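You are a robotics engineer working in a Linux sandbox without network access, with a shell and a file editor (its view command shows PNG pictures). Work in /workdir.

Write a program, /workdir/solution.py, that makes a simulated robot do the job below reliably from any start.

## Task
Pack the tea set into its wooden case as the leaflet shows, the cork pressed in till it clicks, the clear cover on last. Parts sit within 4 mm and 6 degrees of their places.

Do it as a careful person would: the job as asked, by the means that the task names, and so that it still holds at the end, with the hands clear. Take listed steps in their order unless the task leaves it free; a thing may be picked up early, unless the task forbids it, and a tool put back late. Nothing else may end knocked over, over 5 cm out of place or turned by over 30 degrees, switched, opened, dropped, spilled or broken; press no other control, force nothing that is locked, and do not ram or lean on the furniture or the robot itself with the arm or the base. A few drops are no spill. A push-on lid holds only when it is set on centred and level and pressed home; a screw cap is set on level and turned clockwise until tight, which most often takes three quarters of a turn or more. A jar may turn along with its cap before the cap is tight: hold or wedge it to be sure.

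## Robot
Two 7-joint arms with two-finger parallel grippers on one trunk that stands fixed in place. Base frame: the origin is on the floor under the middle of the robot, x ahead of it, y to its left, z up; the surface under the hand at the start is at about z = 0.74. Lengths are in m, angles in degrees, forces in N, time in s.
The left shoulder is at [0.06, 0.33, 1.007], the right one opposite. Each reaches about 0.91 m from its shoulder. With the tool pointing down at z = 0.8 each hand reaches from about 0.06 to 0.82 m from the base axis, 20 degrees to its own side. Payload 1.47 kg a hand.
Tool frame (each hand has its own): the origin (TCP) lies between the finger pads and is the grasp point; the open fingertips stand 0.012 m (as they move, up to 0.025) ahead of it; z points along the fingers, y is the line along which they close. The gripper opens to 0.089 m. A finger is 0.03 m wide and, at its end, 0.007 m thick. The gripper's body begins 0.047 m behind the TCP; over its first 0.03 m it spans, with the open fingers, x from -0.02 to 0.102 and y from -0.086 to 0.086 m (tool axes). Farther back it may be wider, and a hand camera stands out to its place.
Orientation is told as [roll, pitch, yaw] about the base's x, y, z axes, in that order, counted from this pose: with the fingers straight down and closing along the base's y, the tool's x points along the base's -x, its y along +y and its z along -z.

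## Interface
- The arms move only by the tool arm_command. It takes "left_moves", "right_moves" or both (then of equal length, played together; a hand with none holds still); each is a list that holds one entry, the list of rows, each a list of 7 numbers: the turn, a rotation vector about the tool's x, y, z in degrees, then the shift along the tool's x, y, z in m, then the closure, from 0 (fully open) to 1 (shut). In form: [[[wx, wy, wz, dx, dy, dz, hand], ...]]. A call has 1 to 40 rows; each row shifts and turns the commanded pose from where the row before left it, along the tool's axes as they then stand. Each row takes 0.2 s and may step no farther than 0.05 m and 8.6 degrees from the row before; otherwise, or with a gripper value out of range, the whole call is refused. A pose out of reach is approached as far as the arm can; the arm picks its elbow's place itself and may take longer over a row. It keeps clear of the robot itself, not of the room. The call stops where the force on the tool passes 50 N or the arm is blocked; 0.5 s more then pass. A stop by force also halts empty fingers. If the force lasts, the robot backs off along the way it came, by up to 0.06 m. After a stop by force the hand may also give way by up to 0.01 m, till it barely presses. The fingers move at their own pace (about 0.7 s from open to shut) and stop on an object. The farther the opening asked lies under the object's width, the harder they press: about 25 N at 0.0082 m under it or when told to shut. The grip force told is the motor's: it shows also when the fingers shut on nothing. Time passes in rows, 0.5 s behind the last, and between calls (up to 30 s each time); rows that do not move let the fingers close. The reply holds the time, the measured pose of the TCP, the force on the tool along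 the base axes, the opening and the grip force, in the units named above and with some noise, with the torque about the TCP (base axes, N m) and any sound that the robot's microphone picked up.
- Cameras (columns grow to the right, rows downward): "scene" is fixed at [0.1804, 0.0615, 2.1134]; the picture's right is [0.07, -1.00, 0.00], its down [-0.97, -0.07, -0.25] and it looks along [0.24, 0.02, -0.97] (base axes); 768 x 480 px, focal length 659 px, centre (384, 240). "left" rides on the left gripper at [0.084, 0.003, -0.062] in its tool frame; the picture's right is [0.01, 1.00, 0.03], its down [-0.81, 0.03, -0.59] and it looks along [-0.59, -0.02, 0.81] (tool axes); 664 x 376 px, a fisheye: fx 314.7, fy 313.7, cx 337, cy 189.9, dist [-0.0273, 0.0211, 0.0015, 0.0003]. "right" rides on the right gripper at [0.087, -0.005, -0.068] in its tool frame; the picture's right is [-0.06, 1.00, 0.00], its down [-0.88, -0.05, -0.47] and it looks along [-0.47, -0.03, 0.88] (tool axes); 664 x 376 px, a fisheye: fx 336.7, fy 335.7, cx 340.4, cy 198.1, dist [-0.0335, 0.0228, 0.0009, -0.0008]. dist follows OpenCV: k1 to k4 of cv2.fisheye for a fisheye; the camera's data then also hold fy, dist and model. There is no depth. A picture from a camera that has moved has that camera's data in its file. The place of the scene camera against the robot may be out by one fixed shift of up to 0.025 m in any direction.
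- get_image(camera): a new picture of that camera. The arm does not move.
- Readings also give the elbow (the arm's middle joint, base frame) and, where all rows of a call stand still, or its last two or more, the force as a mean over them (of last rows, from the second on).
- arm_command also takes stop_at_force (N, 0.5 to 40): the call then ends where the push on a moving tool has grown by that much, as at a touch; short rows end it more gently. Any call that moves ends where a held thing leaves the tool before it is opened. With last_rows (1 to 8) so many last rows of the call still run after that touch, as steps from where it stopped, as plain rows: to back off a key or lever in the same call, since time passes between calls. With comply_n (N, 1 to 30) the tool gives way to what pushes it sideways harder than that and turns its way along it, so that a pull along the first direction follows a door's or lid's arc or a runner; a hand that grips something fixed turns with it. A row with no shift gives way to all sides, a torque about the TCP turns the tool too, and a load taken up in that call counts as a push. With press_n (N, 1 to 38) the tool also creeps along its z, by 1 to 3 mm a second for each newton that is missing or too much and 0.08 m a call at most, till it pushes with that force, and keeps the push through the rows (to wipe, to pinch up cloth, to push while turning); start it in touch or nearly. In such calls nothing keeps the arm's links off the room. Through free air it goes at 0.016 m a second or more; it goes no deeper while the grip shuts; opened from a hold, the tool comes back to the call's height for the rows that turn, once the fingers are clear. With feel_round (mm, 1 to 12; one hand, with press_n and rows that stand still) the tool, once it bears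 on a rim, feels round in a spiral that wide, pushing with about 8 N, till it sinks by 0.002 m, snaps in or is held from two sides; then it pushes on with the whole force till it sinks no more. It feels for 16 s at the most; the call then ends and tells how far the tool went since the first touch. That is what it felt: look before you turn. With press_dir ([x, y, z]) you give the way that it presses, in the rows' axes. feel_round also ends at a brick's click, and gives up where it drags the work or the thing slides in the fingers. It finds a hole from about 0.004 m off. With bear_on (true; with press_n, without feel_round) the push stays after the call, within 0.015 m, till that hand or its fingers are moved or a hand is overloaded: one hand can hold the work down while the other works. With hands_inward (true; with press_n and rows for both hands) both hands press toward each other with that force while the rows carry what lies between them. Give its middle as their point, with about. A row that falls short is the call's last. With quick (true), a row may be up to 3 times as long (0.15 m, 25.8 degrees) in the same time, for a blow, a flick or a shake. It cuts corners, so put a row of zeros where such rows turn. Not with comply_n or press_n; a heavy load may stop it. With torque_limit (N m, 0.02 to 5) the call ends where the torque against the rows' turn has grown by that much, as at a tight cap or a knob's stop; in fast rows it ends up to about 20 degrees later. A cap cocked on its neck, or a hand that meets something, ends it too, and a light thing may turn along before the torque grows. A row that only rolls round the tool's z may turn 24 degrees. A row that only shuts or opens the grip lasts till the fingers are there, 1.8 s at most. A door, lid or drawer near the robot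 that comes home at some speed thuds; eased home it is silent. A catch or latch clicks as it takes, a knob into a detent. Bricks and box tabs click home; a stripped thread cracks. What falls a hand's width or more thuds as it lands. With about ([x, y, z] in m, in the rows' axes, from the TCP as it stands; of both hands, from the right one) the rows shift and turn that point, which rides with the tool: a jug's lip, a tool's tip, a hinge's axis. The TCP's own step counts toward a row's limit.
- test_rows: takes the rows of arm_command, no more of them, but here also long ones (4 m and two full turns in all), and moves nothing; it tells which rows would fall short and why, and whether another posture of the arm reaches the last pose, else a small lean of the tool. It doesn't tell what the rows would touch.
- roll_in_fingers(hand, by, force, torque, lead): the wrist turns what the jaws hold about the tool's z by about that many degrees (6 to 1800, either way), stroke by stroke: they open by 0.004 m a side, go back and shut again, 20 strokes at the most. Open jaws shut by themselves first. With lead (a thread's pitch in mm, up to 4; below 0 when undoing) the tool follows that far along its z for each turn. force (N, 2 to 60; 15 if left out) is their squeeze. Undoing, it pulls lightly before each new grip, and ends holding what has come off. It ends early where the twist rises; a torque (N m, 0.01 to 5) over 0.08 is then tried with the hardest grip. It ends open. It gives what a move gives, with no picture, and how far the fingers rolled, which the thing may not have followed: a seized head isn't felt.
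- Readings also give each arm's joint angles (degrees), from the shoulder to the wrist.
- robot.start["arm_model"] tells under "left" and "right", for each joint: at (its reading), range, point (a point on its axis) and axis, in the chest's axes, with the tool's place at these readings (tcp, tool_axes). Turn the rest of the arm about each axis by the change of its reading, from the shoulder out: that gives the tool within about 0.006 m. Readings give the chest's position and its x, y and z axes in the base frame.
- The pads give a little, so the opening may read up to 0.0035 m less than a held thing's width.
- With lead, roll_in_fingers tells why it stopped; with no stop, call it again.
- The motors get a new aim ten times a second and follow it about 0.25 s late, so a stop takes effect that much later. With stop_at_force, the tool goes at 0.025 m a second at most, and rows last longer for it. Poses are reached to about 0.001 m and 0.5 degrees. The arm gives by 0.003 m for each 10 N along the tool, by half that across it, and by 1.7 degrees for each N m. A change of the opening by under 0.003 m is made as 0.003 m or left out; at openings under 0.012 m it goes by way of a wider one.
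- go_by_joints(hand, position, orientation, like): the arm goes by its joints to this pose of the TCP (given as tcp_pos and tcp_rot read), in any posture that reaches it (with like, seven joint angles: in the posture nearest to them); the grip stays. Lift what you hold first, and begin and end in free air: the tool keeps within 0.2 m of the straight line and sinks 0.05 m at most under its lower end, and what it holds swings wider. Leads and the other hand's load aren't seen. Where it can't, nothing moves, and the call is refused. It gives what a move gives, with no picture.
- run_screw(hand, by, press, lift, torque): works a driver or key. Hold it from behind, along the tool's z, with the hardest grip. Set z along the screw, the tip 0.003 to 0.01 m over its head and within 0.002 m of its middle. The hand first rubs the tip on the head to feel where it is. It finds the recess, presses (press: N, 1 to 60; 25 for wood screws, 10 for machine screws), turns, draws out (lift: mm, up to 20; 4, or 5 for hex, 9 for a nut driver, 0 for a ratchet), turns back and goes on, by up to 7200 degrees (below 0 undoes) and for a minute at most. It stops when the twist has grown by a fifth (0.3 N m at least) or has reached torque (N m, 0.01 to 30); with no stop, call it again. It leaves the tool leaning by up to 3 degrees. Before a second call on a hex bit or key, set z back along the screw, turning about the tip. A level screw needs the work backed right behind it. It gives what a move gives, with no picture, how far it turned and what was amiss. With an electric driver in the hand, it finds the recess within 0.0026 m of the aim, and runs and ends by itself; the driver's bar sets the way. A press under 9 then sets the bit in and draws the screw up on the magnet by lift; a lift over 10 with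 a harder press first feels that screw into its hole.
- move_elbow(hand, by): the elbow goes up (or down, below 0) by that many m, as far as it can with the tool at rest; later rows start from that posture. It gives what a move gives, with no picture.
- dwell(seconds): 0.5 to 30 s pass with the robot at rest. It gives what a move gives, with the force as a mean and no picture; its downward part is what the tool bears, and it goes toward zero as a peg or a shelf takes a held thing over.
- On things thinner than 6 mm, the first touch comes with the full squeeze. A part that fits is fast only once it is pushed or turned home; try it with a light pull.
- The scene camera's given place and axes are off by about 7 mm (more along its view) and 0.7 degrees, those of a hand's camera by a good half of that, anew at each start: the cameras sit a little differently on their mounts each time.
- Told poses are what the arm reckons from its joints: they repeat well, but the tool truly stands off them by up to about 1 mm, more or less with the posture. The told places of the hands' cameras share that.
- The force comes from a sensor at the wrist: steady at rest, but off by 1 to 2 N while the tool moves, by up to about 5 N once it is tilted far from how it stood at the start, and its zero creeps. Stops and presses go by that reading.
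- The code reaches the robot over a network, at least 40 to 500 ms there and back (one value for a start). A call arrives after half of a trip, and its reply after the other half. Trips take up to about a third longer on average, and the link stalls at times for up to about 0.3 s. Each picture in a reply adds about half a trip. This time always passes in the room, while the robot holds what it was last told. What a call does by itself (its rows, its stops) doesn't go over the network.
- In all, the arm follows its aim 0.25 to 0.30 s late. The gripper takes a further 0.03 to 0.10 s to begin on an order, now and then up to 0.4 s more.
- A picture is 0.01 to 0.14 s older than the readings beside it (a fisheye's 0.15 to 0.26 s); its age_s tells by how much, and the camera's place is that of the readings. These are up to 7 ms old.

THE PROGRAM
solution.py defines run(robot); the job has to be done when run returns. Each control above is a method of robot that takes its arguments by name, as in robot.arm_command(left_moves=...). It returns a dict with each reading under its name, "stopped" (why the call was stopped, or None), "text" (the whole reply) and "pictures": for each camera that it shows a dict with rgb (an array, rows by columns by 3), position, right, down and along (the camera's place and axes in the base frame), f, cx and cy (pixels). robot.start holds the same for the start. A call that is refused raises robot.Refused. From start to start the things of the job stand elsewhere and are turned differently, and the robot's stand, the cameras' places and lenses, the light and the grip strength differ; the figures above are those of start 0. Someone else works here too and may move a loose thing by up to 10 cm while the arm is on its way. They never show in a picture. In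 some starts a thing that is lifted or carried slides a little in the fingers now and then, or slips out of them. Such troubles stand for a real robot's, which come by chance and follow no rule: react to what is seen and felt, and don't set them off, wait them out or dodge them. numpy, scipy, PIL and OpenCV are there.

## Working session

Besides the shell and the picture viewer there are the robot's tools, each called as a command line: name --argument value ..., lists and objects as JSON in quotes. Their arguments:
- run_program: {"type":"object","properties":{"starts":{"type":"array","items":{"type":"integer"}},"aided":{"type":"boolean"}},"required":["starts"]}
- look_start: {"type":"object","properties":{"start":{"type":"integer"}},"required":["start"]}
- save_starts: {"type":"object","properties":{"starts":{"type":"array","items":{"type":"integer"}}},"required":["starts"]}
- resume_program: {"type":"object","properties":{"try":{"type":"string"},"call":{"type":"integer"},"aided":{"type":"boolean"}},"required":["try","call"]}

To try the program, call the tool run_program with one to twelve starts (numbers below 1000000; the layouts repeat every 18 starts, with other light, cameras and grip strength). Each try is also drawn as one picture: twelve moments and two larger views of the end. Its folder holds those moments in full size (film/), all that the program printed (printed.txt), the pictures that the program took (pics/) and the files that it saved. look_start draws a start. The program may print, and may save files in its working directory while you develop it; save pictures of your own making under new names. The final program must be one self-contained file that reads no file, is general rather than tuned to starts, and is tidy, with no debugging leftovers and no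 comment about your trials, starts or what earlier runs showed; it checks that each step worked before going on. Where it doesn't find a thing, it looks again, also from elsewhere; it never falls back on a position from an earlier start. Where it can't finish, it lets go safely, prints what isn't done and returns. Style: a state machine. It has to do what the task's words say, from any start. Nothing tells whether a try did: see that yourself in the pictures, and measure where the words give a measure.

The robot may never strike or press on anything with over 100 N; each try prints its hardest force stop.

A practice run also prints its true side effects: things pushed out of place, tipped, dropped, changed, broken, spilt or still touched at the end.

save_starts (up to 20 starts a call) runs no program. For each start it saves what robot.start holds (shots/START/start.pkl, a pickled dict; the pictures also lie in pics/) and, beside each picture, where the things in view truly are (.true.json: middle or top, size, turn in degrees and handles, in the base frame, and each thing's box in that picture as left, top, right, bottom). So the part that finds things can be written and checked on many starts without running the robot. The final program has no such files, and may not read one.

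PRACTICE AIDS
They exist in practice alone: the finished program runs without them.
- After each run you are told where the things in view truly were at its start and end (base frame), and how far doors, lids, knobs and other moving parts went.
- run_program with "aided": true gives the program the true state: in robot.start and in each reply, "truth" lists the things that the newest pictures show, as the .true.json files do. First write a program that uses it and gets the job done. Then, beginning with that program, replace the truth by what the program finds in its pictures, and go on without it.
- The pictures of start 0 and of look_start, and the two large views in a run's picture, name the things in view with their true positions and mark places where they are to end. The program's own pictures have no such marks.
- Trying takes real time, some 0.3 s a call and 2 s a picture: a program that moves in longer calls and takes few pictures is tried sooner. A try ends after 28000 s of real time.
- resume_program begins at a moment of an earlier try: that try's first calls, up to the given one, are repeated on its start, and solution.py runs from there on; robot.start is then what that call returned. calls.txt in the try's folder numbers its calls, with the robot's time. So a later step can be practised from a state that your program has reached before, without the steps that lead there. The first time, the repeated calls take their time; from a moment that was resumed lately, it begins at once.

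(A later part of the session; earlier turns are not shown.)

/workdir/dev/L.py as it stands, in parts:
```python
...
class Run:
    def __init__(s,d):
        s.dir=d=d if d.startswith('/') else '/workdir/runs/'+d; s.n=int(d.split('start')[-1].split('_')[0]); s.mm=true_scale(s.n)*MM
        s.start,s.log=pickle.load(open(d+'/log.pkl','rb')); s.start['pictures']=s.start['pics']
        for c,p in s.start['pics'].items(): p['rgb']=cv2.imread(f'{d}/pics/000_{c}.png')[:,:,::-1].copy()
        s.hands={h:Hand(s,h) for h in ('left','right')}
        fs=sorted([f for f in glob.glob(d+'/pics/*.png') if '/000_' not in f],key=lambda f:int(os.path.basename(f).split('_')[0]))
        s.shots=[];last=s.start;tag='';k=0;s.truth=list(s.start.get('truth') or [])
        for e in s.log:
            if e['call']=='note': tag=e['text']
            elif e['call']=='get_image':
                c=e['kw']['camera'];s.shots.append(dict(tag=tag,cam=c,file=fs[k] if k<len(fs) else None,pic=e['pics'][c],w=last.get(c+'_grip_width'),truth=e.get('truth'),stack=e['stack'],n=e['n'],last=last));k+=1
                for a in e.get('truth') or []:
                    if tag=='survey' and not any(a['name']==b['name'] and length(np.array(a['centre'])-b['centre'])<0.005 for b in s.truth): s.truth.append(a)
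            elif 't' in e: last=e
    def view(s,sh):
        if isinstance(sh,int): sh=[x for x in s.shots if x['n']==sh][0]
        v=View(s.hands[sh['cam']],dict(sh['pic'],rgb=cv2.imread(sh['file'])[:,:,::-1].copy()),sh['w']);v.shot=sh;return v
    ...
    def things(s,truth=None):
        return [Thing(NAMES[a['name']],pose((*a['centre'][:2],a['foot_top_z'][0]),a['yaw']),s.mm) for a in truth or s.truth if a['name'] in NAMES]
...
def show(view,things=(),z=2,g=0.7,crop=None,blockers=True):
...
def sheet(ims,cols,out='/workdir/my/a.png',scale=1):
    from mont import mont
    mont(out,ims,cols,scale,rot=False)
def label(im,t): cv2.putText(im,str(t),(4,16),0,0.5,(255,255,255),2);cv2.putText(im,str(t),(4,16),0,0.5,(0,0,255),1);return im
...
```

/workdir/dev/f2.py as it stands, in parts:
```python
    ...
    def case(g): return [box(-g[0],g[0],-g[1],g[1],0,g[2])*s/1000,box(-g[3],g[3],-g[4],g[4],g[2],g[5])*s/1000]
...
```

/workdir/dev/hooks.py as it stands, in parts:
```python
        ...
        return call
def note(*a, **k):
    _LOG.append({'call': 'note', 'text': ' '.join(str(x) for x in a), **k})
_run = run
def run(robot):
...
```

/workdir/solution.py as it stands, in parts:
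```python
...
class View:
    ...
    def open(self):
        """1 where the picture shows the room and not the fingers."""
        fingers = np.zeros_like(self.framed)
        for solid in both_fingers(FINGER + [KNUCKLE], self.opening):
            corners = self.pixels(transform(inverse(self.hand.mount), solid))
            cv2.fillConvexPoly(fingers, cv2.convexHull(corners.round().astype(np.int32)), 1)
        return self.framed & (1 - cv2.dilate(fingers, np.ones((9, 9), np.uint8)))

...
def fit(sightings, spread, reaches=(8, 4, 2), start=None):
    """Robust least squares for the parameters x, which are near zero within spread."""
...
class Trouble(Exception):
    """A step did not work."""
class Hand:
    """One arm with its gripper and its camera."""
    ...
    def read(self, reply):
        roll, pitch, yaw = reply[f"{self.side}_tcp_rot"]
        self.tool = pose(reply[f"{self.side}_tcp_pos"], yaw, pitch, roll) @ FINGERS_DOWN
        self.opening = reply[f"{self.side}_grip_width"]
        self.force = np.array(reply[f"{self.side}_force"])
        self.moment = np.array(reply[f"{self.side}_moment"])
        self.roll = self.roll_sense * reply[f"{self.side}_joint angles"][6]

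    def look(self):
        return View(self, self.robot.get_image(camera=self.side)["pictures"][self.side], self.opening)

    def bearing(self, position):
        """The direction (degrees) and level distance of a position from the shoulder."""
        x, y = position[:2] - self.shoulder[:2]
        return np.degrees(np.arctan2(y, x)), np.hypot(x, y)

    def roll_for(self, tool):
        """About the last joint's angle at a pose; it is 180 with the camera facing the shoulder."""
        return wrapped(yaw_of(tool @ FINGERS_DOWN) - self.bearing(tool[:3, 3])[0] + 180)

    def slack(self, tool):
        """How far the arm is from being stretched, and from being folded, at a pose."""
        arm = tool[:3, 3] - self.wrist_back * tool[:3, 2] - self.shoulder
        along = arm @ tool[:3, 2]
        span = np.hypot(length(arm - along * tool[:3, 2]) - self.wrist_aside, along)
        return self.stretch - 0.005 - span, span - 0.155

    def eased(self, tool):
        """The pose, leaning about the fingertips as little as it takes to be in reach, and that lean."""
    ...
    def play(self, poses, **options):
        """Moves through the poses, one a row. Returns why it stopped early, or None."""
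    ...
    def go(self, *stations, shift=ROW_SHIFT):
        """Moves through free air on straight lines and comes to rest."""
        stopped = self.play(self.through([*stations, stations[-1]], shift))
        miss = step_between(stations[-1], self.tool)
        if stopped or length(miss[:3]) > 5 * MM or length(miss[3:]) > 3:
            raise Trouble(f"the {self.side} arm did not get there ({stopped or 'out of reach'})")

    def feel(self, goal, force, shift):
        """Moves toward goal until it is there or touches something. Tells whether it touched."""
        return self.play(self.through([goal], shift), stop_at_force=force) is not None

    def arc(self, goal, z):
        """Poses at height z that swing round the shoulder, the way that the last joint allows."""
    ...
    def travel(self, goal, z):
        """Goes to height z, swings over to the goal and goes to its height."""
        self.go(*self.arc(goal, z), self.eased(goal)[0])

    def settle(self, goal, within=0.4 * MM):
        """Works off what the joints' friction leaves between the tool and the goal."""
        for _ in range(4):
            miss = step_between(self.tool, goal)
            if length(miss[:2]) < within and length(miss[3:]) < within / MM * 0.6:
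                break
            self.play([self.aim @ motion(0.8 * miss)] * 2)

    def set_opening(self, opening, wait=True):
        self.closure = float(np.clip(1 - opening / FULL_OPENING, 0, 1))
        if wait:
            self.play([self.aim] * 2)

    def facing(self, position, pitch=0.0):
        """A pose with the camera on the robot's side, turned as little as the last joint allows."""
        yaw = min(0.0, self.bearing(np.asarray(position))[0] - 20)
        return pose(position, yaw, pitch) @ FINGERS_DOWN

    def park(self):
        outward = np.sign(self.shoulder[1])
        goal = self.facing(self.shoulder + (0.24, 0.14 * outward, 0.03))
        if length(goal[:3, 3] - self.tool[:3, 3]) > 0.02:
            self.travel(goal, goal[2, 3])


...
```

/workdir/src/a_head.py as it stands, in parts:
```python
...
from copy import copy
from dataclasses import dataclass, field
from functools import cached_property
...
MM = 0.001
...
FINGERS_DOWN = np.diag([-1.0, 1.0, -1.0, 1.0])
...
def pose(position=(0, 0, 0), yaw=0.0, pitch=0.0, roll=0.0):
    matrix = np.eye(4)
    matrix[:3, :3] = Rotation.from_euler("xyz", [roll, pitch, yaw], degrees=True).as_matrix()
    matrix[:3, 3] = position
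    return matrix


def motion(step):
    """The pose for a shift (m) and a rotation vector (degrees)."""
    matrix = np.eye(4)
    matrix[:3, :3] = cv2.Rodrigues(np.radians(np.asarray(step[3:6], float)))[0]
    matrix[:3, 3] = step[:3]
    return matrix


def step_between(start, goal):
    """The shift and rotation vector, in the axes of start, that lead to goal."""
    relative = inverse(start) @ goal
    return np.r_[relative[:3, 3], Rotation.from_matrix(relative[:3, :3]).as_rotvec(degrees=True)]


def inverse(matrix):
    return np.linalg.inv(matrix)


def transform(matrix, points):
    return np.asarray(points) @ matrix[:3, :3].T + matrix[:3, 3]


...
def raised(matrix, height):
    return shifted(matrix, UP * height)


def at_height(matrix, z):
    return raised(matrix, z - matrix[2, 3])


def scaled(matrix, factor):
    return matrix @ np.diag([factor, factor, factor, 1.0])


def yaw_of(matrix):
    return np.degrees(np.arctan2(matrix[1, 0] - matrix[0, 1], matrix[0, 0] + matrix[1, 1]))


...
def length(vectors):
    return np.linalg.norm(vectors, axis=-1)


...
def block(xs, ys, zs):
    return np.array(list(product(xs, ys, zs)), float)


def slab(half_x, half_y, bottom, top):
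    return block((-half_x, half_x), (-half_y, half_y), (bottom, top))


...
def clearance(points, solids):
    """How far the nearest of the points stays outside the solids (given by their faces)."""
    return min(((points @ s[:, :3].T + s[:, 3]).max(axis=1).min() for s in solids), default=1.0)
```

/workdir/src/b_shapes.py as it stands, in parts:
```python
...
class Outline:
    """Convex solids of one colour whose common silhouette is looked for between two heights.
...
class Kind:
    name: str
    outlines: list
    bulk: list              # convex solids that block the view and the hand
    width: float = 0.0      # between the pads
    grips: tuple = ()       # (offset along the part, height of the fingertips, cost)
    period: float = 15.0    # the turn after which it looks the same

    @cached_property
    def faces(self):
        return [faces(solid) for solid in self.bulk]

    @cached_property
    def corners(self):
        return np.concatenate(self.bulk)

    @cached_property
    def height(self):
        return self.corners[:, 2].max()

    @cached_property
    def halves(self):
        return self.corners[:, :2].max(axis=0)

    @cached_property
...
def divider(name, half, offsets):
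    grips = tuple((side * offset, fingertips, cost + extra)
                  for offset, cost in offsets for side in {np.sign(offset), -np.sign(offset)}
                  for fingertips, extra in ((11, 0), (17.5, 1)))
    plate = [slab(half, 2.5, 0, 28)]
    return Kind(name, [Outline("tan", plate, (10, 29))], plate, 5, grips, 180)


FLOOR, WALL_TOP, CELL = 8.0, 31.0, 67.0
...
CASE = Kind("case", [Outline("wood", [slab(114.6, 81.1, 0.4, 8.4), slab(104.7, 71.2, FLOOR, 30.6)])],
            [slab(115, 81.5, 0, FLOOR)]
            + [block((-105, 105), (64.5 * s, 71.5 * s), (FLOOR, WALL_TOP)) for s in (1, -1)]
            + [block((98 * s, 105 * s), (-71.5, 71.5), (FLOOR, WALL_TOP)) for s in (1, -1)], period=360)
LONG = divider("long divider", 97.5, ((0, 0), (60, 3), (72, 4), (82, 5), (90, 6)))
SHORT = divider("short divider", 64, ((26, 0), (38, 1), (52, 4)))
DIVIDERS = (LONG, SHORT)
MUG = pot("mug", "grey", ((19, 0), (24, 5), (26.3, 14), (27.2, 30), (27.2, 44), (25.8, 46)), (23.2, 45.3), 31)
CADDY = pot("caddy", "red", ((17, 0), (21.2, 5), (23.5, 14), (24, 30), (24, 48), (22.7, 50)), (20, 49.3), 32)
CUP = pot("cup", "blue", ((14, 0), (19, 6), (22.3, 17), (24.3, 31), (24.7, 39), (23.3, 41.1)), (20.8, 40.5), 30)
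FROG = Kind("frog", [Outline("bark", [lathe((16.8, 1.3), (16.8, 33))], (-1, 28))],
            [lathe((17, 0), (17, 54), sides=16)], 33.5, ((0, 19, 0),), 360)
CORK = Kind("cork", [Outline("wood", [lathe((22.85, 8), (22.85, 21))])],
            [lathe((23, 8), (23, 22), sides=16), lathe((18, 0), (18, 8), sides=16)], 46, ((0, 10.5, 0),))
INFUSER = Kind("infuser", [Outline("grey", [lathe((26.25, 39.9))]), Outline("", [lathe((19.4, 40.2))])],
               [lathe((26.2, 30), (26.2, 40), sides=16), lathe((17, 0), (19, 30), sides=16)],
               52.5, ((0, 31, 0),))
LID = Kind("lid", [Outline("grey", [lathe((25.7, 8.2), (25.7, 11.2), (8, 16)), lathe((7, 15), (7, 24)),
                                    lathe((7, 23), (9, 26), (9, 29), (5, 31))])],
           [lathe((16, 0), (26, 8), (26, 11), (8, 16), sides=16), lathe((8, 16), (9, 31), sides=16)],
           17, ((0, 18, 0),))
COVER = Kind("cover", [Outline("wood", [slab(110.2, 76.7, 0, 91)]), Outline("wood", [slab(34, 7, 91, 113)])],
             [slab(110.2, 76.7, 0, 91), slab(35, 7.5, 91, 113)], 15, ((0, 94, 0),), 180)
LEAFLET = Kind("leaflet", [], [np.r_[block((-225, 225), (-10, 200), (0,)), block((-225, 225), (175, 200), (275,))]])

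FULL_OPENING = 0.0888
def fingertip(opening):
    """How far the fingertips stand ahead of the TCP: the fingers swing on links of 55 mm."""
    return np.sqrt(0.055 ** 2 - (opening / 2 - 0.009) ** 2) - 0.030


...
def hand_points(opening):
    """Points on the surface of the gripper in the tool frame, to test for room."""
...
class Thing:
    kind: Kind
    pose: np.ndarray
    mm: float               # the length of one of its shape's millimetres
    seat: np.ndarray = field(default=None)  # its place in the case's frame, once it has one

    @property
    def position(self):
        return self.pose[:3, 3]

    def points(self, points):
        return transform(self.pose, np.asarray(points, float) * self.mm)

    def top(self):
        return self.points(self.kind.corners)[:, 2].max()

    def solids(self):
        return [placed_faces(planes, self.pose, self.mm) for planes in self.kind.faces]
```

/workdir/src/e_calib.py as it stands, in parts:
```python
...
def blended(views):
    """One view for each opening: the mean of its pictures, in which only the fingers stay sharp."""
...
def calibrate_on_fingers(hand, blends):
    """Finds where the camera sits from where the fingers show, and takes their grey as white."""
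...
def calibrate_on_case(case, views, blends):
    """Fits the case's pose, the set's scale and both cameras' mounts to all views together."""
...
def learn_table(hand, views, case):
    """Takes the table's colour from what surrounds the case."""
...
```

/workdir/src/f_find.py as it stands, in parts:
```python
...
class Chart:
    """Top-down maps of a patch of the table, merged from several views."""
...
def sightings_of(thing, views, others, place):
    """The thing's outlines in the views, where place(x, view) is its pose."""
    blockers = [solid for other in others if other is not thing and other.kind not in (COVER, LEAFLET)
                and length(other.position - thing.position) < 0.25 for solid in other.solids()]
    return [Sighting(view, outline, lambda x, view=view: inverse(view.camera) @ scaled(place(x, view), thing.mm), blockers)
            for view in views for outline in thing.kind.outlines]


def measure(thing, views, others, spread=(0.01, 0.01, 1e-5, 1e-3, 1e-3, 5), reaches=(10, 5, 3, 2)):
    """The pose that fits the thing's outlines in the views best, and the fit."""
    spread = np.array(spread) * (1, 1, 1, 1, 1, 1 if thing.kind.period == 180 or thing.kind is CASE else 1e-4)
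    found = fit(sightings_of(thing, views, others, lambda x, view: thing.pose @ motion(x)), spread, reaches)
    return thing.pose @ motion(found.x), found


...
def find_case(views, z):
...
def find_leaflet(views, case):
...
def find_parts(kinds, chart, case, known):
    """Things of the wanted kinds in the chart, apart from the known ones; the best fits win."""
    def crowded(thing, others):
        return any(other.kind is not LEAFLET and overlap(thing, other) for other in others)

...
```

```bash
cd /workdir && python3 - <<'E'
p='src/b_shapes.py';s=open(p).read()
s=s.replace('''    period: float = 15.0    # the turn after which it looks the same
''','''    period: int = 15        # the turn after which it looks the same
    grip_turn: int = 15     # the turn between the ways to grip it
''')
s=s.replace('''    grips = tuple((side * offset, fingertips, cost + extra)
                  for offset, cost in offsets for side in {np.sign(offset), -np.sign(offset)}
                  for fingertips, extra in ((11, 0), (17.5, 1)))
''','''    grips = tuple((offset, fingertips, cost + extra)
                  for offset, cost in offsets for fingertips, extra in ((11, 0), (17.5, 1)))
''')
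s=s.replace("plate, 5, grips, 180)","plate, 5, grips, 180, 180)")
s=s.replace("((0, 94, 0),), 180)","((0, 94, 0),), 180, 180)")
s=s.replace("(offset along the part, height","(offset toward the camera, height")
s=s.replace("((0, 0), (60, 3), (72, 4), (82, 5), (90, 6))","((24, 0), (50, 2), (72, 4), (82, 5), (90, 6))")
s=s.replace('''[Outline("wood", [slab(110.2, 76.7, 0, 91)]), Outline("wood", [slab(34, 7, 91, 113)])],''','''[Outline("wood", [solid]) for solid in
                       (slab(110.2, 76.7, 88, 91), slab(110.2, 76.7, 0, 3), slab(34, 7, 91, 113))],''')
s=s.replace('LEAFLET = Kind','REST = Kind("divider rest", [], [slab(62, 70, 0, 13)])\nLEAFLET = Kind')
s=s.replace('''    seat: np.ndarray = field(default=None)  # its place in the case's frame, once it has one
''','')
open(p,'w').write(s)
p='src/f_find.py';s=open(p).read()
s=s.replace("other.kind not in (COVER, LEAFLET)","other.kind not in (COVER, REST, LEAFLET)")
s=s.replace("other.kind is not LEAFLET and overlap","other.kind.outlines and overlap")
s=s.replace('''    spread = np.array(spread) * (1, 1, 1, 1, 1, 1 if thing.kind.period == 180 or thing.kind is CASE else 1e-4)
''','''    spread = np.array(spread) * (1, 1, 1, 1, 1, 1 if thing.kind.grip_turn > 15 else 1e-4)
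''')
open(p,'w').write(s)
p='src/b_shapes.py';s=open(p).read()
s=s.replace("for s in (1, -1)], period=360)","for s in (1, -1)], grip_turn=180)")
open(p,'w').write(s)
E
sed -i 's/from dataclasses import dataclass, field/from dataclasses import dataclass, replace/' src/a_head.py
cat > src/g_plan.py <<'E'
# ---------------------------------------------------------------- choosing a grasp

@dataclass
class Grasp:
    hand: Hand
    hold: np.ndarray        # the tool's pose in the part's frame
    spin: float             # the turn of the part on its place, one under which it looks the same
    cost: float


def wide_opening(thing):
    """The opening for taking a thing."""
    return thing.kind.width * thing.mm + (8 if thing.kind in DIVIDERS else 12) * MM


def loose_opening(thing):
    """The opening for letting go of a thing."""
    return max(thing.kind.width * thing.mm + 6 * MM, 13 * MM)


def solids_near(things, position, reach=0.2):
    return [solid for thing in things if length((thing.position - position)[:2]) < reach + thing.kind.radius * thing.mm
            for solid in thing.solids()]


def as_gripped(tool, place, hold):
    """A thing's pose in the tool frame once the pads have squared it up between them."""
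    relative = inverse(tool @ FINGERS_DOWN) @ place
    pitch = np.degrees(np.arctan2(relative[0, 2], relative[2, 2]))
    return FINGERS_DOWN @ pose(relative[:3, 3] * (1, 0, 1), pitch=pitch) @ pose(yaw=-yaw_of(hold @ FINGERS_DOWN))


def strain(hand, tool, opening, solids):
    """The cost of a pose, for little room round the gripper and for an awkward arm."""
    room = clearance(transform(tool, hand_points(opening)), solids) / MM
    roll, distance = abs(hand.roll_for(tool)), hand.bearing(tool[:3, 3])[1]
    if roll > 166 or room < -1:
        return np.inf
    return 12 * np.exp(-room / 1.5) + np.exp(-room / 10) + (roll / 166) ** 12 + 2 * (distance / 0.72) ** 8


def takes(hands, thing, others):
    """The ways to take a thing, as (cost, hand, hold, its pose in the tool frame), cheapest first."""
    kind, solids, ways = thing.kind, solids_near(others, thing.position), []
    for hand, (offset, fingertips, cost), turn in product(hands, kind.grips, range(0, 360, kind.grip_turn)):
        height = fingertips * thing.mm + fingertip(kind.width * thing.mm)
        hold = pose(yaw=turn) @ pose((-offset * thing.mm, 0, height)) @ FINGERS_DOWN
        tool, lean = hand.eased(thing.pose @ hold)
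        askew = abs(np.degrees(np.arcsin(tool[2, 1])))
        if lean <= 20 and askew <= 6:
            cost += strain(hand, tool, wide_opening(thing), solids) + 0.3 * lean + askew
            ways.append((cost, hand, hold, as_gripped(tool, thing.pose, hold)))
    return sorted((way for way in ways if np.isfinite(way[0])), key=lambda way: way[0])


def plan_grasp(hands, thing, goal, others, limit=np.inf):
    """The cheapest grasp with which one hand takes the thing and sets it at the goal, if any."""
    solids, best = solids_near(others, goal[:3, 3]), None
    for cost, hand, hold, held in takes(hands, thing, others):
        if cost >= limit:
            break
        for spin in range(0, 360, thing.kind.period):
            tool = goal @ pose(yaw=spin) @ inverse(held)
            if min(hand.slack(tool) + hand.slack(raised(tool, 0.06))) >= 0:
                swing = abs(hand.roll_for(tool) - hand.roll_for(thing.pose @ hold))
                total = cost + strain(hand, tool, loose_opening(thing), solids) + swing / 300
                if total < limit:
                    best, limit = Grasp(hand, hold, spin, total), total
    return best


E
cat > src/h_pack.py <<'E'
# ---------------------------------------------------------------- the state machine

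@dataclass(eq=False)
class Step:
    kind: Kind
    seat: tuple             # in the case, seen from its label: x to the right, y to the back
    yaw: float = 0.0
    on: Kind = None         # the part that it is centred on
    entry: float = 0.0      # how far above its seat it can first touch something
    thing: Thing = None     # set once the step is done


def leaflet_steps():
    back, front = CELL / 2, -CELL / 2
    return [Step(LONG, (0, 0, FLOOR), entry=23),
            *(Step(SHORT, (side * CELL / 2, 0, FLOOR), 90, entry=28) for side in (1, -1)),
            Step(CADDY, (CELL, back, FLOOR)), Step(FROG, (0, back, FLOOR)), Step(MUG, (-CELL, back, FLOOR)),
            Step(CORK, (CELL, back, 50), on=CADDY, entry=8), Step(INFUSER, (-CELL, back, 24), on=MUG, entry=30),
            Step(LID, (-CELL, back, 56), on=INFUSER, entry=8),
            *(Step(CUP, (column * CELL, front, FLOOR)) for column in (0, 1, -1)),
            Step(COVER, (0, 0, FLOOR), entry=23)]


class Packer:
    """Each state is a method that returns the next state."""

    TABLE_GUESS, SURVEY_HEIGHT, HOVER = 0.74, 1.0, 0.06

    def __init__(self, robot):
        self.robot = robot
        self.hands = [Hand(robot, side) for side in ("left", "right")]
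        self.steps = leaflet_steps()
        self.things = []
        self.case = self.hand = self.step = self.part = self.grasp = self.held = self.spot = None

    def run(self):
        state = self.survey
        while state:
            note("state", state.__name__, self.part.kind.name if self.part else "")
            state = state()

    # ---- helpers

    @property
    def others(self):
        return [thing for thing in self.things if thing is not self.part]

    def use(self, hand):
        if hand is not self.hand:
            for other in self.hands:
                if other is not hand:
                    other.park()
            self.hand = hand

    def look_from(self, x, y, pitch):
        hand = self.hand
        direction, distance = hand.bearing(np.array([x, y]))
        distance = np.clip(distance, 0.3, 0.62 - 0.004 * pitch)
        position = transform(pose((*hand.shoulder[:2], self.SURVEY_HEIGHT), direction), (distance, 0, 0))
        hand.travel(hand.facing(position, pitch), self.SURVEY_HEIGHT)
        hand.play([hand.aim])
        return hand.look()

    def move_over(self, goal):
        """Travels to the goal, as low as the things on the way allow."""
        hand, table = self.hand, self.case.position[2]
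        points = hand_points(hand.opening)[::3]
        if self.held is not None:
            points = np.r_[points, transform(scaled(self.held, self.part.mm), self.part.kind.skin)]
        solids = [solid for thing in (self.things if self.held is None else self.others) for solid in thing.solids()]
        for z in np.arange(table + 0.08, table + 0.3, 0.01):
            swept = np.concatenate([transform(tool, points) for tool in hand.arc(goal, z)])
            if swept[:, 2].min() > table + 0.066 and clearance(swept, solids) > 0.012:
                break
        hand.travel(goal, max(z, min(goal[2, 3], hand.aim[2, 3])))

    def seat_of(self, step):
        seat = self.case.pose @ pose(np.array(step.seat) * self.case.mm, step.yaw)
        for below in self.steps:
            if below.kind is step.on:
                seat[:2, 3] = below.thing.position[:2]
        return seat

    def put_pose(self, height=0.0):
        goal = self.seat_of(self.step) if self.spot is None else self.spot
        return raised(goal @ pose(yaw=self.grasp.spin) @ inverse(self.held), height)

    def above_place(self):
        return self.hand.tool[2, 3] - self.put_pose()[2, 3]

    # ---- states

    def survey(self):
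        views, blends = [], {}
        for hand in self.hands:
            self.use(hand)
            outward = np.sign(hand.shoulder[1])
            for x, y, pitch, opening in ((0.40, 0.22, 10, 1), (0.47, 0.35, 20, 0.02), (0.60, 0.30, 5, 1),
                                         (0.57, 0.06, 0, 1), (0.45, 0.04, 20, 0.02)):
                hand.set_opening(opening, wait=False)
                views.append(self.look_from(x, 0.12 + outward * y, pitch))
            blends[hand] = blended([view for view in views if view.hand is hand])
            calibrate_on_fingers(hand, blends[hand])
        self.case = find_case(views, self.TABLE_GUESS)
        for hand in self.hands:
            learn_table(hand, [view for view in views if view.hand is hand], self.case)
        found = calibrate_on_case(self.case, views, blends)
        note("case", found.support, self.case.mm, things=[copy(self.case)])
        self.things = [self.case] + find_leaflet(views, self.case)
        chart = Chart(views, self.case.position, (0.4, 0.65), 2.5 * MM)
        self.things += find_parts([step.kind for step in self.steps], chart, self.case, self.things)
        shorts = [thing for thing in self.things if thing.kind in DIVIDERS]
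        middle = np.mean([thing.position for thing in shorts], axis=0)
        self.things.append(Thing(REST, pose((*middle[:2], self.case.position[2]), yaw_of(shorts[0].pose)), self.case.mm))
        self.table = faces(np.concatenate([thing.points(thing.kind.corners)[:, :2] for thing in self.things]))
        note("found", len(self.things), things=[copy(t) for t in self.things], hands={h.side: (h.mount, h.white, h.palette) for h in self.hands})
        return self.choose

    def choose(self):
        self.step = next((step for step in self.steps if not step.thing), None)
        if not self.step:
            return self.finish
        packed = [step.thing for step in self.steps]
        plans = []
        for self.part in [thing for thing in self.things if thing.kind is self.step.kind and thing not in packed]:
            grasp = plan_grasp(self.hands, self.part, self.seat_of(self.step), self.others)
            plans.append((grasp.cost if grasp else np.inf, self.part, grasp))
        cost, self.part, self.grasp = min(plans, key=lambda plan: plan[0])
        self.spot = None
        note("plan", self.part.kind.name, round(cost, 1))
        return self.approach if cost < 12 else self.choose_stopover

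    def choose_stopover(self):
        """Looks for a free spot on the table from which the part is easier to pack."""
        part, limit = self.part, self.grasp.cost if self.grasp else np.inf
        solids = [solid for thing in self.others for solid in thing.solids()]
        yaws = (0,) if part.kind.grip_turn == 15 else range(0, 180, 30)
        spots = [self.case.pose @ pose(shift, yaw) for yaw in yaws
                 for shift in block(np.arange(-0.3, 0.31, 0.02), np.arange(-0.26, 0.2, 0.02), (0,))]
        spots.sort(key=lambda spot: max(hand.bearing(spot[:3, 3])[1] for hand in self.hands))
        free = (spot for spot in spots
                if (transform(spot, 0.6 * part.mm * part.kind.corners)[:, :2] @ self.table[:, :2].T + self.table[:, 2]).max() < 0
                and clearance(transform(spot, part.mm * part.kind.skin), solids) > (0.015 if part.kind is COVER else 0.035))
        for spot in islice(free, 4):
            first = plan_grasp(self.hands, part, spot, self.others, limit)
            second = first and plan_grasp(self.hands, replace(part, pose=spot), self.seat_of(self.step), self.others, limit - first.cost)
            if second:
                self.spot, self.grasp, limit = spot, first, first.cost + second.cost
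        note("stopover", limit, None if self.spot is None else self.spot[:3, 3])
        if not self.grasp:
            raise Trouble(f"no hand can bring the {part.kind.name} to its place")
        return self.approach

    def approach(self):
        self.use(self.grasp.hand)
        self.hand.set_opening(wide_opening(self.part), wait=False)
        self.move_over(raised(self.part.pose @ self.grasp.hold, self.HOVER))
        return self.locate

    def locate(self):
        """Measures the part from above, and again from just over it in case it was being moved."""
        part, hand, views = self.part, self.hand, []
        for within in (0.01, 0.002):
            views.append(hand.look())
            place, found = measure(part, views[-1:], self.others)
            moved = length(place[:3, 3] - part.position)
            note("locate", round(found.support, 2), found.count, round(moved / MM, 1))
            if found.support < 0.6 or moved > within:
                return self.search
            part.pose = place if len(views) == 1 else measure(part, views, self.others, reaches=(4, 2))[0]
            take = hand.eased(part.pose @ self.grasp.hold)[0]
            if len(views) == 1:
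                hand.go(hand.eased(at_height(take, part.top() + 0.03))[0])
        return self.pick

    def search(self):
        part, hand = self.part, self.hand
        x, y = part.position[:2]
        hand.set_opening(FULL_OPENING, wait=False)
        views = [self.look_from(x + dx, y + dy, 10) for dx, dy in ((0, 0.07), (0, -0.07))]
        found = find_parts([part.kind], Chart(views, part.position, (0.22, 0.22), 2.5 * MM), self.case, self.others)
        if not found:
            raise Trouble(f"the {part.kind.name} is not to be seen")
        part.pose = found[0].pose
        return self.choose

    def pick(self):
        part, hand = self.part, self.hand
        take = hand.eased(part.pose @ self.grasp.hold)[0]
        hand.settle(hand.eased(at_height(take, hand.tool[2, 3]))[0], 0.8 * MM)
        if hand.feel(take, 6, 5 * MM):
            raise Trouble(f"the fingers met something at the {part.kind.name}")
        hand.set_opening(0)
        note("grip", hand.opening, part.kind.width * part.mm, hand.force, things=[copy(part)])
        if abs(hand.opening - part.kind.width * part.mm) > 4.5 * MM:
            raise Trouble(f"the fingers missed the {part.kind.name}")
        self.held = as_gripped(hand.tool, part.pose, self.grasp.hold)
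        hand.go(hand.eased(raised(hand.aim, 0.03))[0], shift=0.01)
        return self.carry

    def carry(self):
        self.move_over(self.put_pose(self.HOVER + (0.035 if self.part.kind is COVER else 0)))
        return self.aim

    def sight(self, views):
        part, hand = self.part, self.hand
        views.append(hand.look())
        part.pose = views[-1].tool @ self.held
        spread = np.array((3 * MM, 0.5 * MM, 3 * MM, 0.2, 3, 0.3 if part.kind.grip_turn > 15 else 1e-3))
        sightings = sightings_of(part, views[-1:], self.others, lambda x, view: view.tool @ motion(x) @ self.held)
        loose = fit(sightings, spread, (10, 5, 3, 2))
        tight = fit(sightings, spread * (1, 1, 0.02, 1, 0.01, 1), (10, 5, 3, 2))
        note("held", np.round(loose.x * np.r_[[1000] * 3, 1, 1, 1], 1), round(loose.support, 2), np.round(tight.x * np.r_[[1000] * 3, 1, 1, 1], 1), round(tight.support, 2), tight.count)
        if tight.support > 0.6:
            self.held = motion(tight.x) @ self.held
        part.pose = views[-1].tool @ self.held
        if self.spot is None:
            for target in [self.case] + [step.thing for step in self.steps if step.kind is self.step.on]:
                place, found = measure(target, views[-1:], self.things, (2 * MM, 2 * MM, 1e-5, 1e-3, 1e-3, 1), (6, 3, 2))
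                note("target", target.kind.name, np.round(step_between(target.pose, place)[[0, 1, 5]] * (1000, 1000, 1), 2), round(found.support, 2), found.count)
                if found.support > 0.6 and found.count > 20:
                    target.pose = place

    def aim(self):
        hand, views = self.hand, []
        self.sight(views)
        if self.spot is None and self.part.kind is not COVER:
            hand.go(self.put_pose(max(self.step.entry, 28 * (not self.step.on)) * self.case.mm + 0.005))
            if self.part.kind in DIVIDERS:
                self.sight(views)
        hand.settle(self.put_pose(self.above_place()))
        return self.lower

    def lower(self):
        hand = self.hand
        entry = self.step.entry * self.case.mm * (self.spot is None)
        touched = False
        for height, shift in ((entry + 3 * MM, 5 * MM), (entry - 6 * MM, MM), (3 * MM, 3 * MM), (-4 * MM, 0.8 * MM)):
            if not touched and -5 * MM < height < self.above_place():
                touched = hand.feel(at_height(hand.aim, self.put_pose(height)[2, 3]), 4, shift)
                note("lower", touched, np.round(step_between(self.put_pose(), hand.tool) * np.r_[[1000] * 3, 1, 1, 1], 1), hand.force, hand.moment)
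        if self.part.kind is CORK and self.spot is None:
            hand.play([hand.aim] * 10, press_n=20)
            note("press", self.above_place(), hand.force, hand.heard[-300:])
        return self.release

    def release(self):
        hand, part = self.hand, self.part
        part.pose, self.held = hand.tool @ self.held, None
        hand.set_opening(loose_opening(part))
        hand.go(hand.eased(raised(hand.aim, self.HOVER))[0], shift=0.015)
        return self.check

    def check(self):
        part = self.part
        goal = self.seat_of(self.step) if self.spot is None else self.spot
        part.pose = goal @ pose(yaw=self.grasp.spin)
        place, found = measure(part, [self.hand.look()], self.others, (3 * MM, 3 * MM, 3 * MM, 2, 2, 2))
        note("check", np.round(step_between(part.pose, place) * np.r_[[1000] * 3, 1, 1, 1], 1), round(found.support, 2), found.count, things=[copy(part)])
        if self.spot is None:
            self.step.thing = part
        return self.choose

    def finish(self):
        self.hand.park()
        return None


def run(robot):
    Packer(robot).run()
E
python3 - <<'E'
p='/workdir/src/b_shapes.py';s=open(p).read()
s=s.replace('''    @cached_property
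    def height(self):''','''    @cached_property
    def skin(self):
        """Points on its surface, close enough together to test for room."""
        if self.grip_turn == 15:
            return self.corners
        return block(*(np.linspace(-half, half, int(half / 12) + 2) for half in self.halves), (0, self.height / 2))

    @cached_property
    def height(self):''')
open(p,'w').write(s)
p='/workdir/dev/hooks.py';s=open(p).read()
s=s.replace('''def note(*a, **k):
''','''def note(*a, **k):
    if 'things' in k: k['things'] = [(t.kind.name, t.pose.copy(), t.mm) for t in k['things']]
''')
open(p,'w').write(s)
E
cat > dev/mk.sh <<'E'
cd /workdir && cat src/*.py dev/hooks.py $@ > solution.py && python3 -m py_compile solution.py && wc -l solution.py
E
cat > dev/lg.py <<'E'
"""python3 dev/lg.py RUNGLOB [regex] : notes of a run"""
import sys,pickle,glob,re
for d in sorted(glob.glob('/workdir/runs/'+sys.argv[1]+'*')):
    s,log=pickle.load(open(d+'/log.pkl','rb'));n=0;t=0;print('==',d.split('/')[-1])
    for e in log:
        n=e.get('n',n);t=e.get('t',t)
        x=e['text'] if e['call']=='note' else ('STOP '+str(e.get('stopped'))+' '+e['stack'][-4] if e.get('stopped') and 'lower' not in e['stack'] else None)
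        if x and (re.search(sys.argv[2],x) if len(sys.argv)>2 else not x.startswith('state')): print(n,'%.0f'%t,re.sub(r'\s+',' ',x).replace('[ ','['))
E
sh dev/mk.sh
```

```text
1279 solution.py
```

run_program --starts '[3]' --aided true

```text
start 3: the program ran to its end; ended at 151 s after 98 calls; force stops 0; side effects: none; picture: runs/009_start3/film.png
truly, at the start (base frame, m): long divider middle [0.62, 0.364, 0.762], turned -76.0 degrees; short divider middle [0.553, 0.357, 0.762], turned 96.0 degrees; short divider middle [0.582, 0.356, 0.762], turned 98.0 degrees; small blue cup middle [0.627, 0.157, 0.763], turned -97.0 degrees; small blue cup middle [0.433, 0.332, 0.763], turned 150.0 degrees; small blue cup middle [0.284, -0.053, 0.763], turned 43.0 degrees; white brewing mug middle [0.312, -0.15, 0.765], turned -109.0 degrees; steel infuser middle [0.26, -0.207, 0.762], turned 38.0 degrees; white mug lid middle [0.371, -0.066, 0.757], turned -21.0 degrees; small red caddy middle [0.439, 0.473, 0.767], turned -116.0 degrees; tea frog middle [0.335, 0.197, 0.769], turned 3.0 degrees; clear cover middle [0.528, -0.192, 0.799], turned -115.0 degrees; cork stopper middle [0.324, 0.033, 0.752], turned -164.0 degrees; tea set case middle [0.474, 0.1, 0.757], turned -95.0 degrees; divider rest middle [0.599, 0.361, 0.748], turned -84.0 degrees; leaflet middle [0.8, 0.037, 0.874], turned -95.0 degrees
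truly, at the end (base frame, m): long divider middle [0.475, 0.1, 0.765], turned -95.0 degrees; short divider middle [0.472, 0.066, 0.765], turned -5.0 degrees; short divider middle [0.581, 0.357, 0.762], turned 98.0 degrees; small blue cup middle [0.627, 0.157, 0.763], turned -97.0 degrees; small blue cup middle [0.433, 0.332, 0.763], turned 150.0 degrees; small blue cup middle [0.284, -0.053, 0.763], turned 43.0 degrees; white brewing mug middle [0.312, -0.15, 0.765], turned -109.0 degrees; steel infuser middle [0.26, -0.207, 0.762], turned 38.0 degrees; white mug lid middle [0.371, -0.066, 0.757], turned -21.0 degrees; small red caddy middle [0.439, 0.473, 0.767], turned -116.0 degrees; tea frog middle [0.335, 0.197, 0.769], turned 3.0 degrees; clear cover middle [0.528, -0.192, 0.799], turned -115.0 degrees; cork stopper middle [0.324, 0.033, 0.752], turned -164.0 degrees; divider rest middle [0.599, 0.361, 0.748], turned -84.0 degrees; green mailer left inner wall middle [0.334, -0.536, 0.743], turned to -0.0 degrees (shut 90.0, open 0.0); tea set case middle [0.474, 0.1, 0.757], turned -95.0 degrees
truly, parts that move: green mailer left inner wall turns from 90 (shut) to 0 (open) degrees: -0 at the start, -0 to -0 on the way, -0 at the end; green mailer left wall top turns from 90 (shut) to 0 (open) degrees: -0 at the start, -0 to -0 on the way, -0 at the end; green mailer left outer wall turns from 90 (shut) to 0 (open) degrees: -0 at the start, -0 to -0 on the way, -0 at the end
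Traceback (most recent call last):
  File "solution.py", line 1273, in run
    _run(_Spy(robot))
    ~~~~^^^^^^^^^^^^^
  File "solution.py", line 1243, in run
    Packer(robot).run()
    ~~~~~~~~~~~~~~~~~^^
  File "solution.py", line 1013, in run
    state = state()
  File "solution.py", line 1171, in pick
    hand.go(hand.eased(raised(hand.aim, 0.03))[0], shift=0.01)
    ~~~~~~~^^^^^^^^^^^^^^^^^^^^^^^^^^^^^^^^^^^^^^^^^^^^^^^^^^^
  File "solution.py", line 603, in go
    raise Trouble(f"the {self.side} arm did not get there ({stopped or 'out of reach'})")
<run_path>.Trouble: the left arm did not get there (stopped in row 5 (left hand): the held thing left the tool; the commanded pose is now the measured one)
```

```bash
cd /workdir && python3 dev/lg.py 009 && python3 -c "
import pickle
s,l=pickle.load(open('runs/009_start3/log.pkl','rb'))
print([e for e in l if 't' in e][-1]['text'])
"
```

```text
== 009_start3
32 45 case 0.8967370441458733 0.0010311635952803028
32 45 found 16
32 45 plan long divider 1.9
35 70 locate 0.97 62 1.2
37 71 locate 1.0 96 0.3
39 74 grip 0.0051 0.0051558179764015135 [0.6 0.2 0.2]
42 79 held [0.8 -0.1 -0.1 0. -0.3 0.1] 1.0 [0.8 -0.1 -0. 0. -0. 0.1] 1.0 26
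42 79 target case [-0.41 -0.08 -0.04] 1.0 151
44 80 held [-0.3 -0. 0.6 0. -1. -0.1] 1.0 [-0.6 -0. 0. 0. -0. -0.1] 1.0 53
44 80 target case [-0.66 0.3 -0.04] 0.68 101
49 85 lower False [0.3 0.2 -25.9 -0.2 0.3 -0.1] [0.2 -0.1 0. ] [0.01 0.04 0. ]
50 87 lower True [-0.6 0.1 -22.1 -0.2 0.3 -0.1] [0.1 -0.5 0.3] [0.02 0. 0. ]
53 90 check [-0. 0.2 0. -0. -0. 0.1] 0.99 70
53 90 plan short divider 2.5
55 93 locate 1.0 51 1.7
57 94 locate 1.0 32 3.0
63 103 plan short divider 2.5
65 107 locate 1.0 48 2.2
67 109 locate 1.0 37 2.7
73 117 plan short divider 2.5
75 121 locate 1.0 50 1.1
77 123 locate 0.91 31 0.7
79 126 grip 0.0051 0.0051558179764015135 [0.2 0.1 0.2]
82 131 held [-0.7 0. -0.5 -0. 0.1 0. ] 1.0 [-1. -0. -0. -0. 0. 0.] 1.0 12
82 131 target case [1.24 -0.54 0.16] 0.97 233
84 133 held [-0.3 -0. -0.3 -0. -0.1 -0. ] 1.0 [-0.6 -0. -0. -0. -0. -0. ] 1.0 11
84 133 target case [-0.41 0.23 0.01] 0.97 230
86 135 lower False [-0.1 -0.1 -31. 0.1 -0.2 -0. ] [0.2 0.2 0. ] [-0.02 0.01 -0.01]
87 137 lower False [0.2 0. -21.9 -0.3 0.1 -0. ] [0.5 0.1 -0.1] [-0.02 0.07 -0.01]
88 138 lower True [0.3 -0. -21.9 -0.3 0.1 -0. ] [0.6 0.1 -0.2] [-0.01 0.09 0. ]
91 141 check [-0. -0.4 1.3 0.1 0.2 -0.2] 0.98 98
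91 141 plan short divider 2.3
93 145 locate 1.0 54 0.6
95 147 locate 0.99 68 0.4
97 150 grip 0.0051 0.0051558179764015135 [0.2 0.1 -0.1]Traceback (most recent call last):
  File "/workdir/dev/lg.py", line 7, in <module>
    x=e['text'] if e['call']=='note' else ('STOP '+str(e.get('stopped'))+' '+e['stack'][-4] if e.get('stopped') and 'lower' not in e['stack'] else None)
                                                                             ~~~~~~~~~~^^^^
IndexError: list index out of range
```

```bash
cd /workdir && sed -i "s/+' '+e\['stack'\]\[-4\] if e.get('stopped') and 'lower' not in e\['stack'\] else/[14:90]+' '+e['stack'][0] if e.get('stopped') and ('lower' not in e['stack'] or 'left the' in e['stopped']) else/" dev/lg.py && python3 -c "
import pickle
s,l=pickle.load(open('runs/009_start3/log.pkl','rb'))
for e in l:
  if e.get('n') in (50,88,98): print(e['text'],'\n')
for e in l:
  if 't' in e and e['n'] in (*range(38,53),*range(78,99)): print(e['n'],e['t'],e['stack'][:3],e['kw'],e['left_tcp_pos'],e['left_grip_width'],e['left_grasp_force'],e['left_force'])
"
```

```text
t: 87.4
left_tcp_pos: [0.4768, 0.1246, 0.8147]
left_tcp_rot: [0.2, 0.4, -94.5]
left_force: [0.1, -0.5, 0.3]
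left_moment: [0.02, 0.0, 0.0]
left_grip_width: 0.0051
left_grasp_force: 26.7
left_joint angles: [-13.0, 16.4, 39.7, 128.5, -17.1, 39.9, 124.3]
left_elbow: [0.1858, 0.3251, 1.2771]
right_tcp_pos: [0.3005, -0.4705, 1.0376]
right_tcp_rot: [0.2, 0.3, -50.2]
right_force: [0.2, 0.2, 0.4]
right_moment: [-0.03, 0.03, 0.0]
right_grip_width: 0.0195
right_grasp_force: 0.1
right_joint angles: [-4.3, -42.5, -18.6, 139.1, -12.3, 82.3, -146.3]
right_elbow: [-0.102, -0.3352, 1.2569]
left joints allow a turn about the tool's z of: [330.0, -60.0]
chest position: [-0.0002, -0.0001, 1.0071]
chest axes: [[1.0, 0.0, 0.0], [0.0, 1.0, 0.0], [0.0, 0.0, 1.0]]
stopped in row 8 (left hand): the force on the tool changed by as much as was asked; the commanded pose now lies on the row's line, as far along as the tool got 

t: 138.2
left_tcp_pos: [0.5, 0.0639, 0.8073]
left_tcp_rot: [0.3, 0.1, 175.5]
left_force: [0.6, 0.1, -0.2]
left_moment: [-0.01, 0.09, 0.0]
left_grip_width: 0.0051
left_grasp_force: 26.4
left_joint angles: [-24.0, 39.1, 60.8, 115.2, -43.8, 52.2, 56.1]
left_elbow: [0.266, 0.3711, 1.218]
right_tcp_pos: [0.3005, -0.4705, 1.0376]
right_tcp_rot: [0.2, 0.3, -50.2]
right_force: [0.2, -0.2, 0.7]
right_moment: [0.05, 0.03, 0.0]
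right_grip_width: 0.0195
right_grasp_force: 0.0
right_joint angles: [-4.3, -42.5, -18.7, 139.1, -12.3, 82.3, -146.3]
right_elbow: [-0.1022, -0.335, 1.257]
left joints allow a turn about the tool's z of: [240.0, -140.0]
chest position: [-0.0002, -0.0001, 1.0071]
chest axes: [[1.0, 0.0, 0.0], [0.0, 1.0, 0.0], [0.0, 0.0, 1.0]]
stopped in row 2 (left hand): the force on the tool changed by as much as was asked; the commanded pose now lies on the row's line, as far along as the tool got 

t: 151.2
left_tcp_pos: [0.5784, 0.3819, 0.8214]
left_tcp_rot: [-0.1, 0.2, -81.8]
left_force: [0.5, 0.1, -0.6]
left_moment: [-0.02, 0.07, 0.0]
left_grip_width: 0.0
left_grasp_force: 23.0
left_joint angles: [-43.7, 26.8, 40.9, 114.7, -24.1, 47.1, 109.1]
left_elbow: [0.2049, 0.4208, 1.251]
right_tcp_pos: [0.3005, -0.4705, 1.0376]
right_tcp_rot: [0.2, 0.3, -50.2]
right_force: [0.2, 0.3, 0.5]
right_moment: [-0.04, 0.05, 0.01]
right_grip_width: 0.0195
right_grasp_force: 0.1
right_joint angles: [-4.3, -42.5, -18.7, 139.1, -12.3, 82.3, -146.3]
right_elbow: [-0.1017, -0.3352, 1.2571]
left joints allow a turn about the tool's z of: [310.0, -80.0]
chest position: [-0.0002, -0.0001, 1.0071]
chest axes: [[1.0, 0.0, 0.0], [0.0, 1.0, 0.0], [0.0, 0.0, 1.0]]
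stopped in row 5 (left hand): the held thing left the tool; the commanded pose is now the measured one 

38 72.7 ['pick', 'feel', 'play'] {'left_moves': 4, 'stop_at_force': 6} [0.6154, 0.3866, 0.7903] 0.0132 0.0 [0.3, -0.1, -0.2]
39 73.9 ['pick', 'set_opening', 'play'] {'left_moves': 2} [0.6156, 0.3868, 0.7905] 0.0051 26.2 [0.6, 0.2, 0.2]
40 75.5 ['pick', 'go', 'play'] {'left_moves': 5} [0.6151, 0.3868, 0.8209] 0.0051 26.6 [0.5, -0.3, 0.1]
41 78.6 ['carry', 'move_over', 'travel'] {'left_moves': 12} [0.477, 0.1241, 0.8521] 0.0051 26.7 [-0.2, 0.1, -0.2]
43 79.8 ['aim', 'go', 'play'] {'left_moves': 2} [0.477, 0.1239, 0.8258] 0.0051 26.8 [0.0, 0.0, -0.2]
45 81.1 ['aim', 'settle', 'play'] {'left_moves': 2} [0.4766, 0.1253, 0.8258] 0.0051 26.6 [-0.3, 0.1, 0.3]
46 82.1 ['aim', 'settle', 'play'] {'left_moves': 2} [0.4768, 0.1252, 0.8258] 0.0051 27.1 [-0.1, 0.3, -0.1]
47 83.1 ['aim', 'settle', 'play'] {'left_moves': 2} [0.4766, 0.1254, 0.8257] 0.0051 26.8 [0.0, -0.2, 0.2]
48 84.1 ['aim', 'settle', 'play'] {'left_moves': 2} [0.4768, 0.1251, 0.8257] 0.0051 26.5 [0.2, 0.1, -0.2]
49 85.2 ['lower', 'feel', 'play'] {'left_moves': 2, 'stop_at_force': 4} [0.4769, 0.1255, 0.8185] 0.0051 26.6 [0.2, -0.1, 0.0]
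50 87.4 ['lower', 'feel', 'play'] {'left_moves': 10, 'stop_at_force': 4} [0.4768, 0.1246, 0.8147] 0.0051 26.7 [0.1, -0.5, 0.3]
51 88.4 ['release', 'set_opening', 'play'] {'left_moves': 2} [0.4767, 0.1249, 0.8145] 0.0129 0.1 [0.0, 0.2, -0.2]
52 90.0 ['release', 'go', 'play'] {'left_moves': 5} [0.477, 0.1245, 0.8743] 0.0129 0.0 [0.1, 0.3, 0.0]
78 124.5 ['pick', 'feel', 'play'] {'left_moves': 5, 'stop_at_force': 6} [0.5506, 0.3838, 0.7834] 0.0132 0.0 [0.2, 0.3, 0.1]
79 125.8 ['pick', 'set_opening', 'play'] {'left_moves': 2} [0.5506, 0.3838, 0.7833] 0.0051 26.7 [0.2, 0.1, 0.2]
80 127.4 ['pick', 'go', 'play'] {'left_moves': 5} [0.5509, 0.3839, 0.8129] 0.0051 27.0 [-0.3, 0.3, -0.5]
81 131.4 ['carry', 'move_over', 'travel'] {'left_moves': 17} [0.4987, 0.0648, 0.8445] 0.0051 26.1 [0.4, 0.5, 0.0]
83 132.7 ['aim', 'go', 'play'] {'left_moves': 2} [0.4987, 0.0635, 0.8184] 0.0051 26.7 [0.1, 0.7, 0.1]
85 133.9 ['aim', 'settle', 'play'] {'left_moves': 2} [0.4996, 0.064, 0.8188] 0.0051 26.9 [0.2, 0.2, -0.2]
86 134.7 ['lower', 'feel', 'play'] {'left_moves': 1, 'stop_at_force': 4} [0.4996, 0.064, 0.8164] 0.0051 26.5 [0.2, 0.2, 0.0]
87 137.2 ['lower', 'feel', 'play'] {'left_moves': 9, 'stop_at_force': 4} [0.4999, 0.0639, 0.8073] 0.0051 27.1 [0.5, 0.1, -0.1]
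88 138.2 ['lower', 'feel', 'play'] {'left_moves': 7, 'stop_at_force': 4} [0.5, 0.0639, 0.8073] 0.0051 26.4 [0.6, 0.1, -0.2]
89 139.4 ['release', 'set_opening', 'play'] {'left_moves': 2} [0.5, 0.0638, 0.8074] 0.0129 0.0 [0.4, 0.4, -0.1]
90 141.0 ['release', 'go', 'play'] {'left_moves': 5} [0.5, 0.0636, 0.8675] 0.0129 0.0 [0.5, 0.2, -0.4]
92 145.3 ['approach', 'move_over', 'travel'] {'left_moves': 17} [0.5786, 0.383, 0.8517] 0.0129 0.0 [0.4, 0.3, -0.1]
94 146.8 ['locate', 'go', 'play'] {'left_moves': 3} [0.5779, 0.3822, 0.8079] 0.0129 0.1 [-0.1, 0.3, -0.3]
96 148.4 ['pick', 'feel', 'play'] {'left_moves': 4, 'stop_at_force': 6} [0.5782, 0.3828, 0.791] 0.0129 0.1 [0.5, 0.3, 0.3]
97 149.6 ['pick', 'set_opening', 'play'] {'left_moves': 2} [0.5784, 0.3826, 0.7917] 0.0051 26.9 [0.2, 0.1, -0.1]
98 151.2 ['pick', 'go', 'play'] {'left_moves': 5} [0.5784, 0.3819, 0.8214] 0.0 23.0 [0.5, 0.1, -0.6]
```

```bash
cd /workdir/dev && cat >> L.py <<'E'
KINDS={k.name:k for k in list(globals().values()) if isinstance(k,Kind)}
def played(d):
    """a Packer run: calibrated as in the run"""
    r=Run(sorted(glob.glob('/workdir/runs/'+d+'*'))[0])
    for e in r.log:
        if 'hands' in e:
            for k,h in r.hands.items(): h.mount,h.white,h.palette=e['hands'][k]
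    return r
def world(r,n):
    """things as believed at the first note after call n, and the part"""
    k=0
    for e in r.log:
        k=e.get('n',k)
        if k>=n and 'world' in e:
            T=[Thing(KINDS[a],p,mm) for a,p,mm in e['world']];return T,(T[e['part']] if e['part'] is not None else None)
E
cat > pv.py <<'E'
"""python3 dev/pv.py RUN cols zoom n n n : pictures with the believed outlines"""
from L import *
r=played(sys.argv[1]);ims=[]
for n in sys.argv[4:]:
    raw=n.endswith('r');n=int(n.rstrip('r'))
    v=r.view(n);T,p=([],None) if raw else world(r,n)
    ims.append(label(show(v,[t for t in T if t.kind.outlines and length(t.position-v.tool[:3,3])<0.35],z=float(sys.argv[3])),n))
sheet(ims,int(sys.argv[2]))
E
python3 - <<'E'
p='/workdir/dev/hooks.py';s=open(p).read()
s=s.replace('''def note(*a, **k):
''','''def note(*a, **k):
    p = _sys._getframe(1).f_locals.get('self')
    if hasattr(p, 'things'):
        k['world'] = [(t.kind.name, t.pose.copy(), t.mm) for t in p.things]; k['part'] = p.things.index(p.part) if p.part in p.things else None
''')
open(p,'w').write(s)
E
python3 pv.py 009 2 1.1 42r 44r 55r 57r 82r 84r
```

```text
(no output)
```

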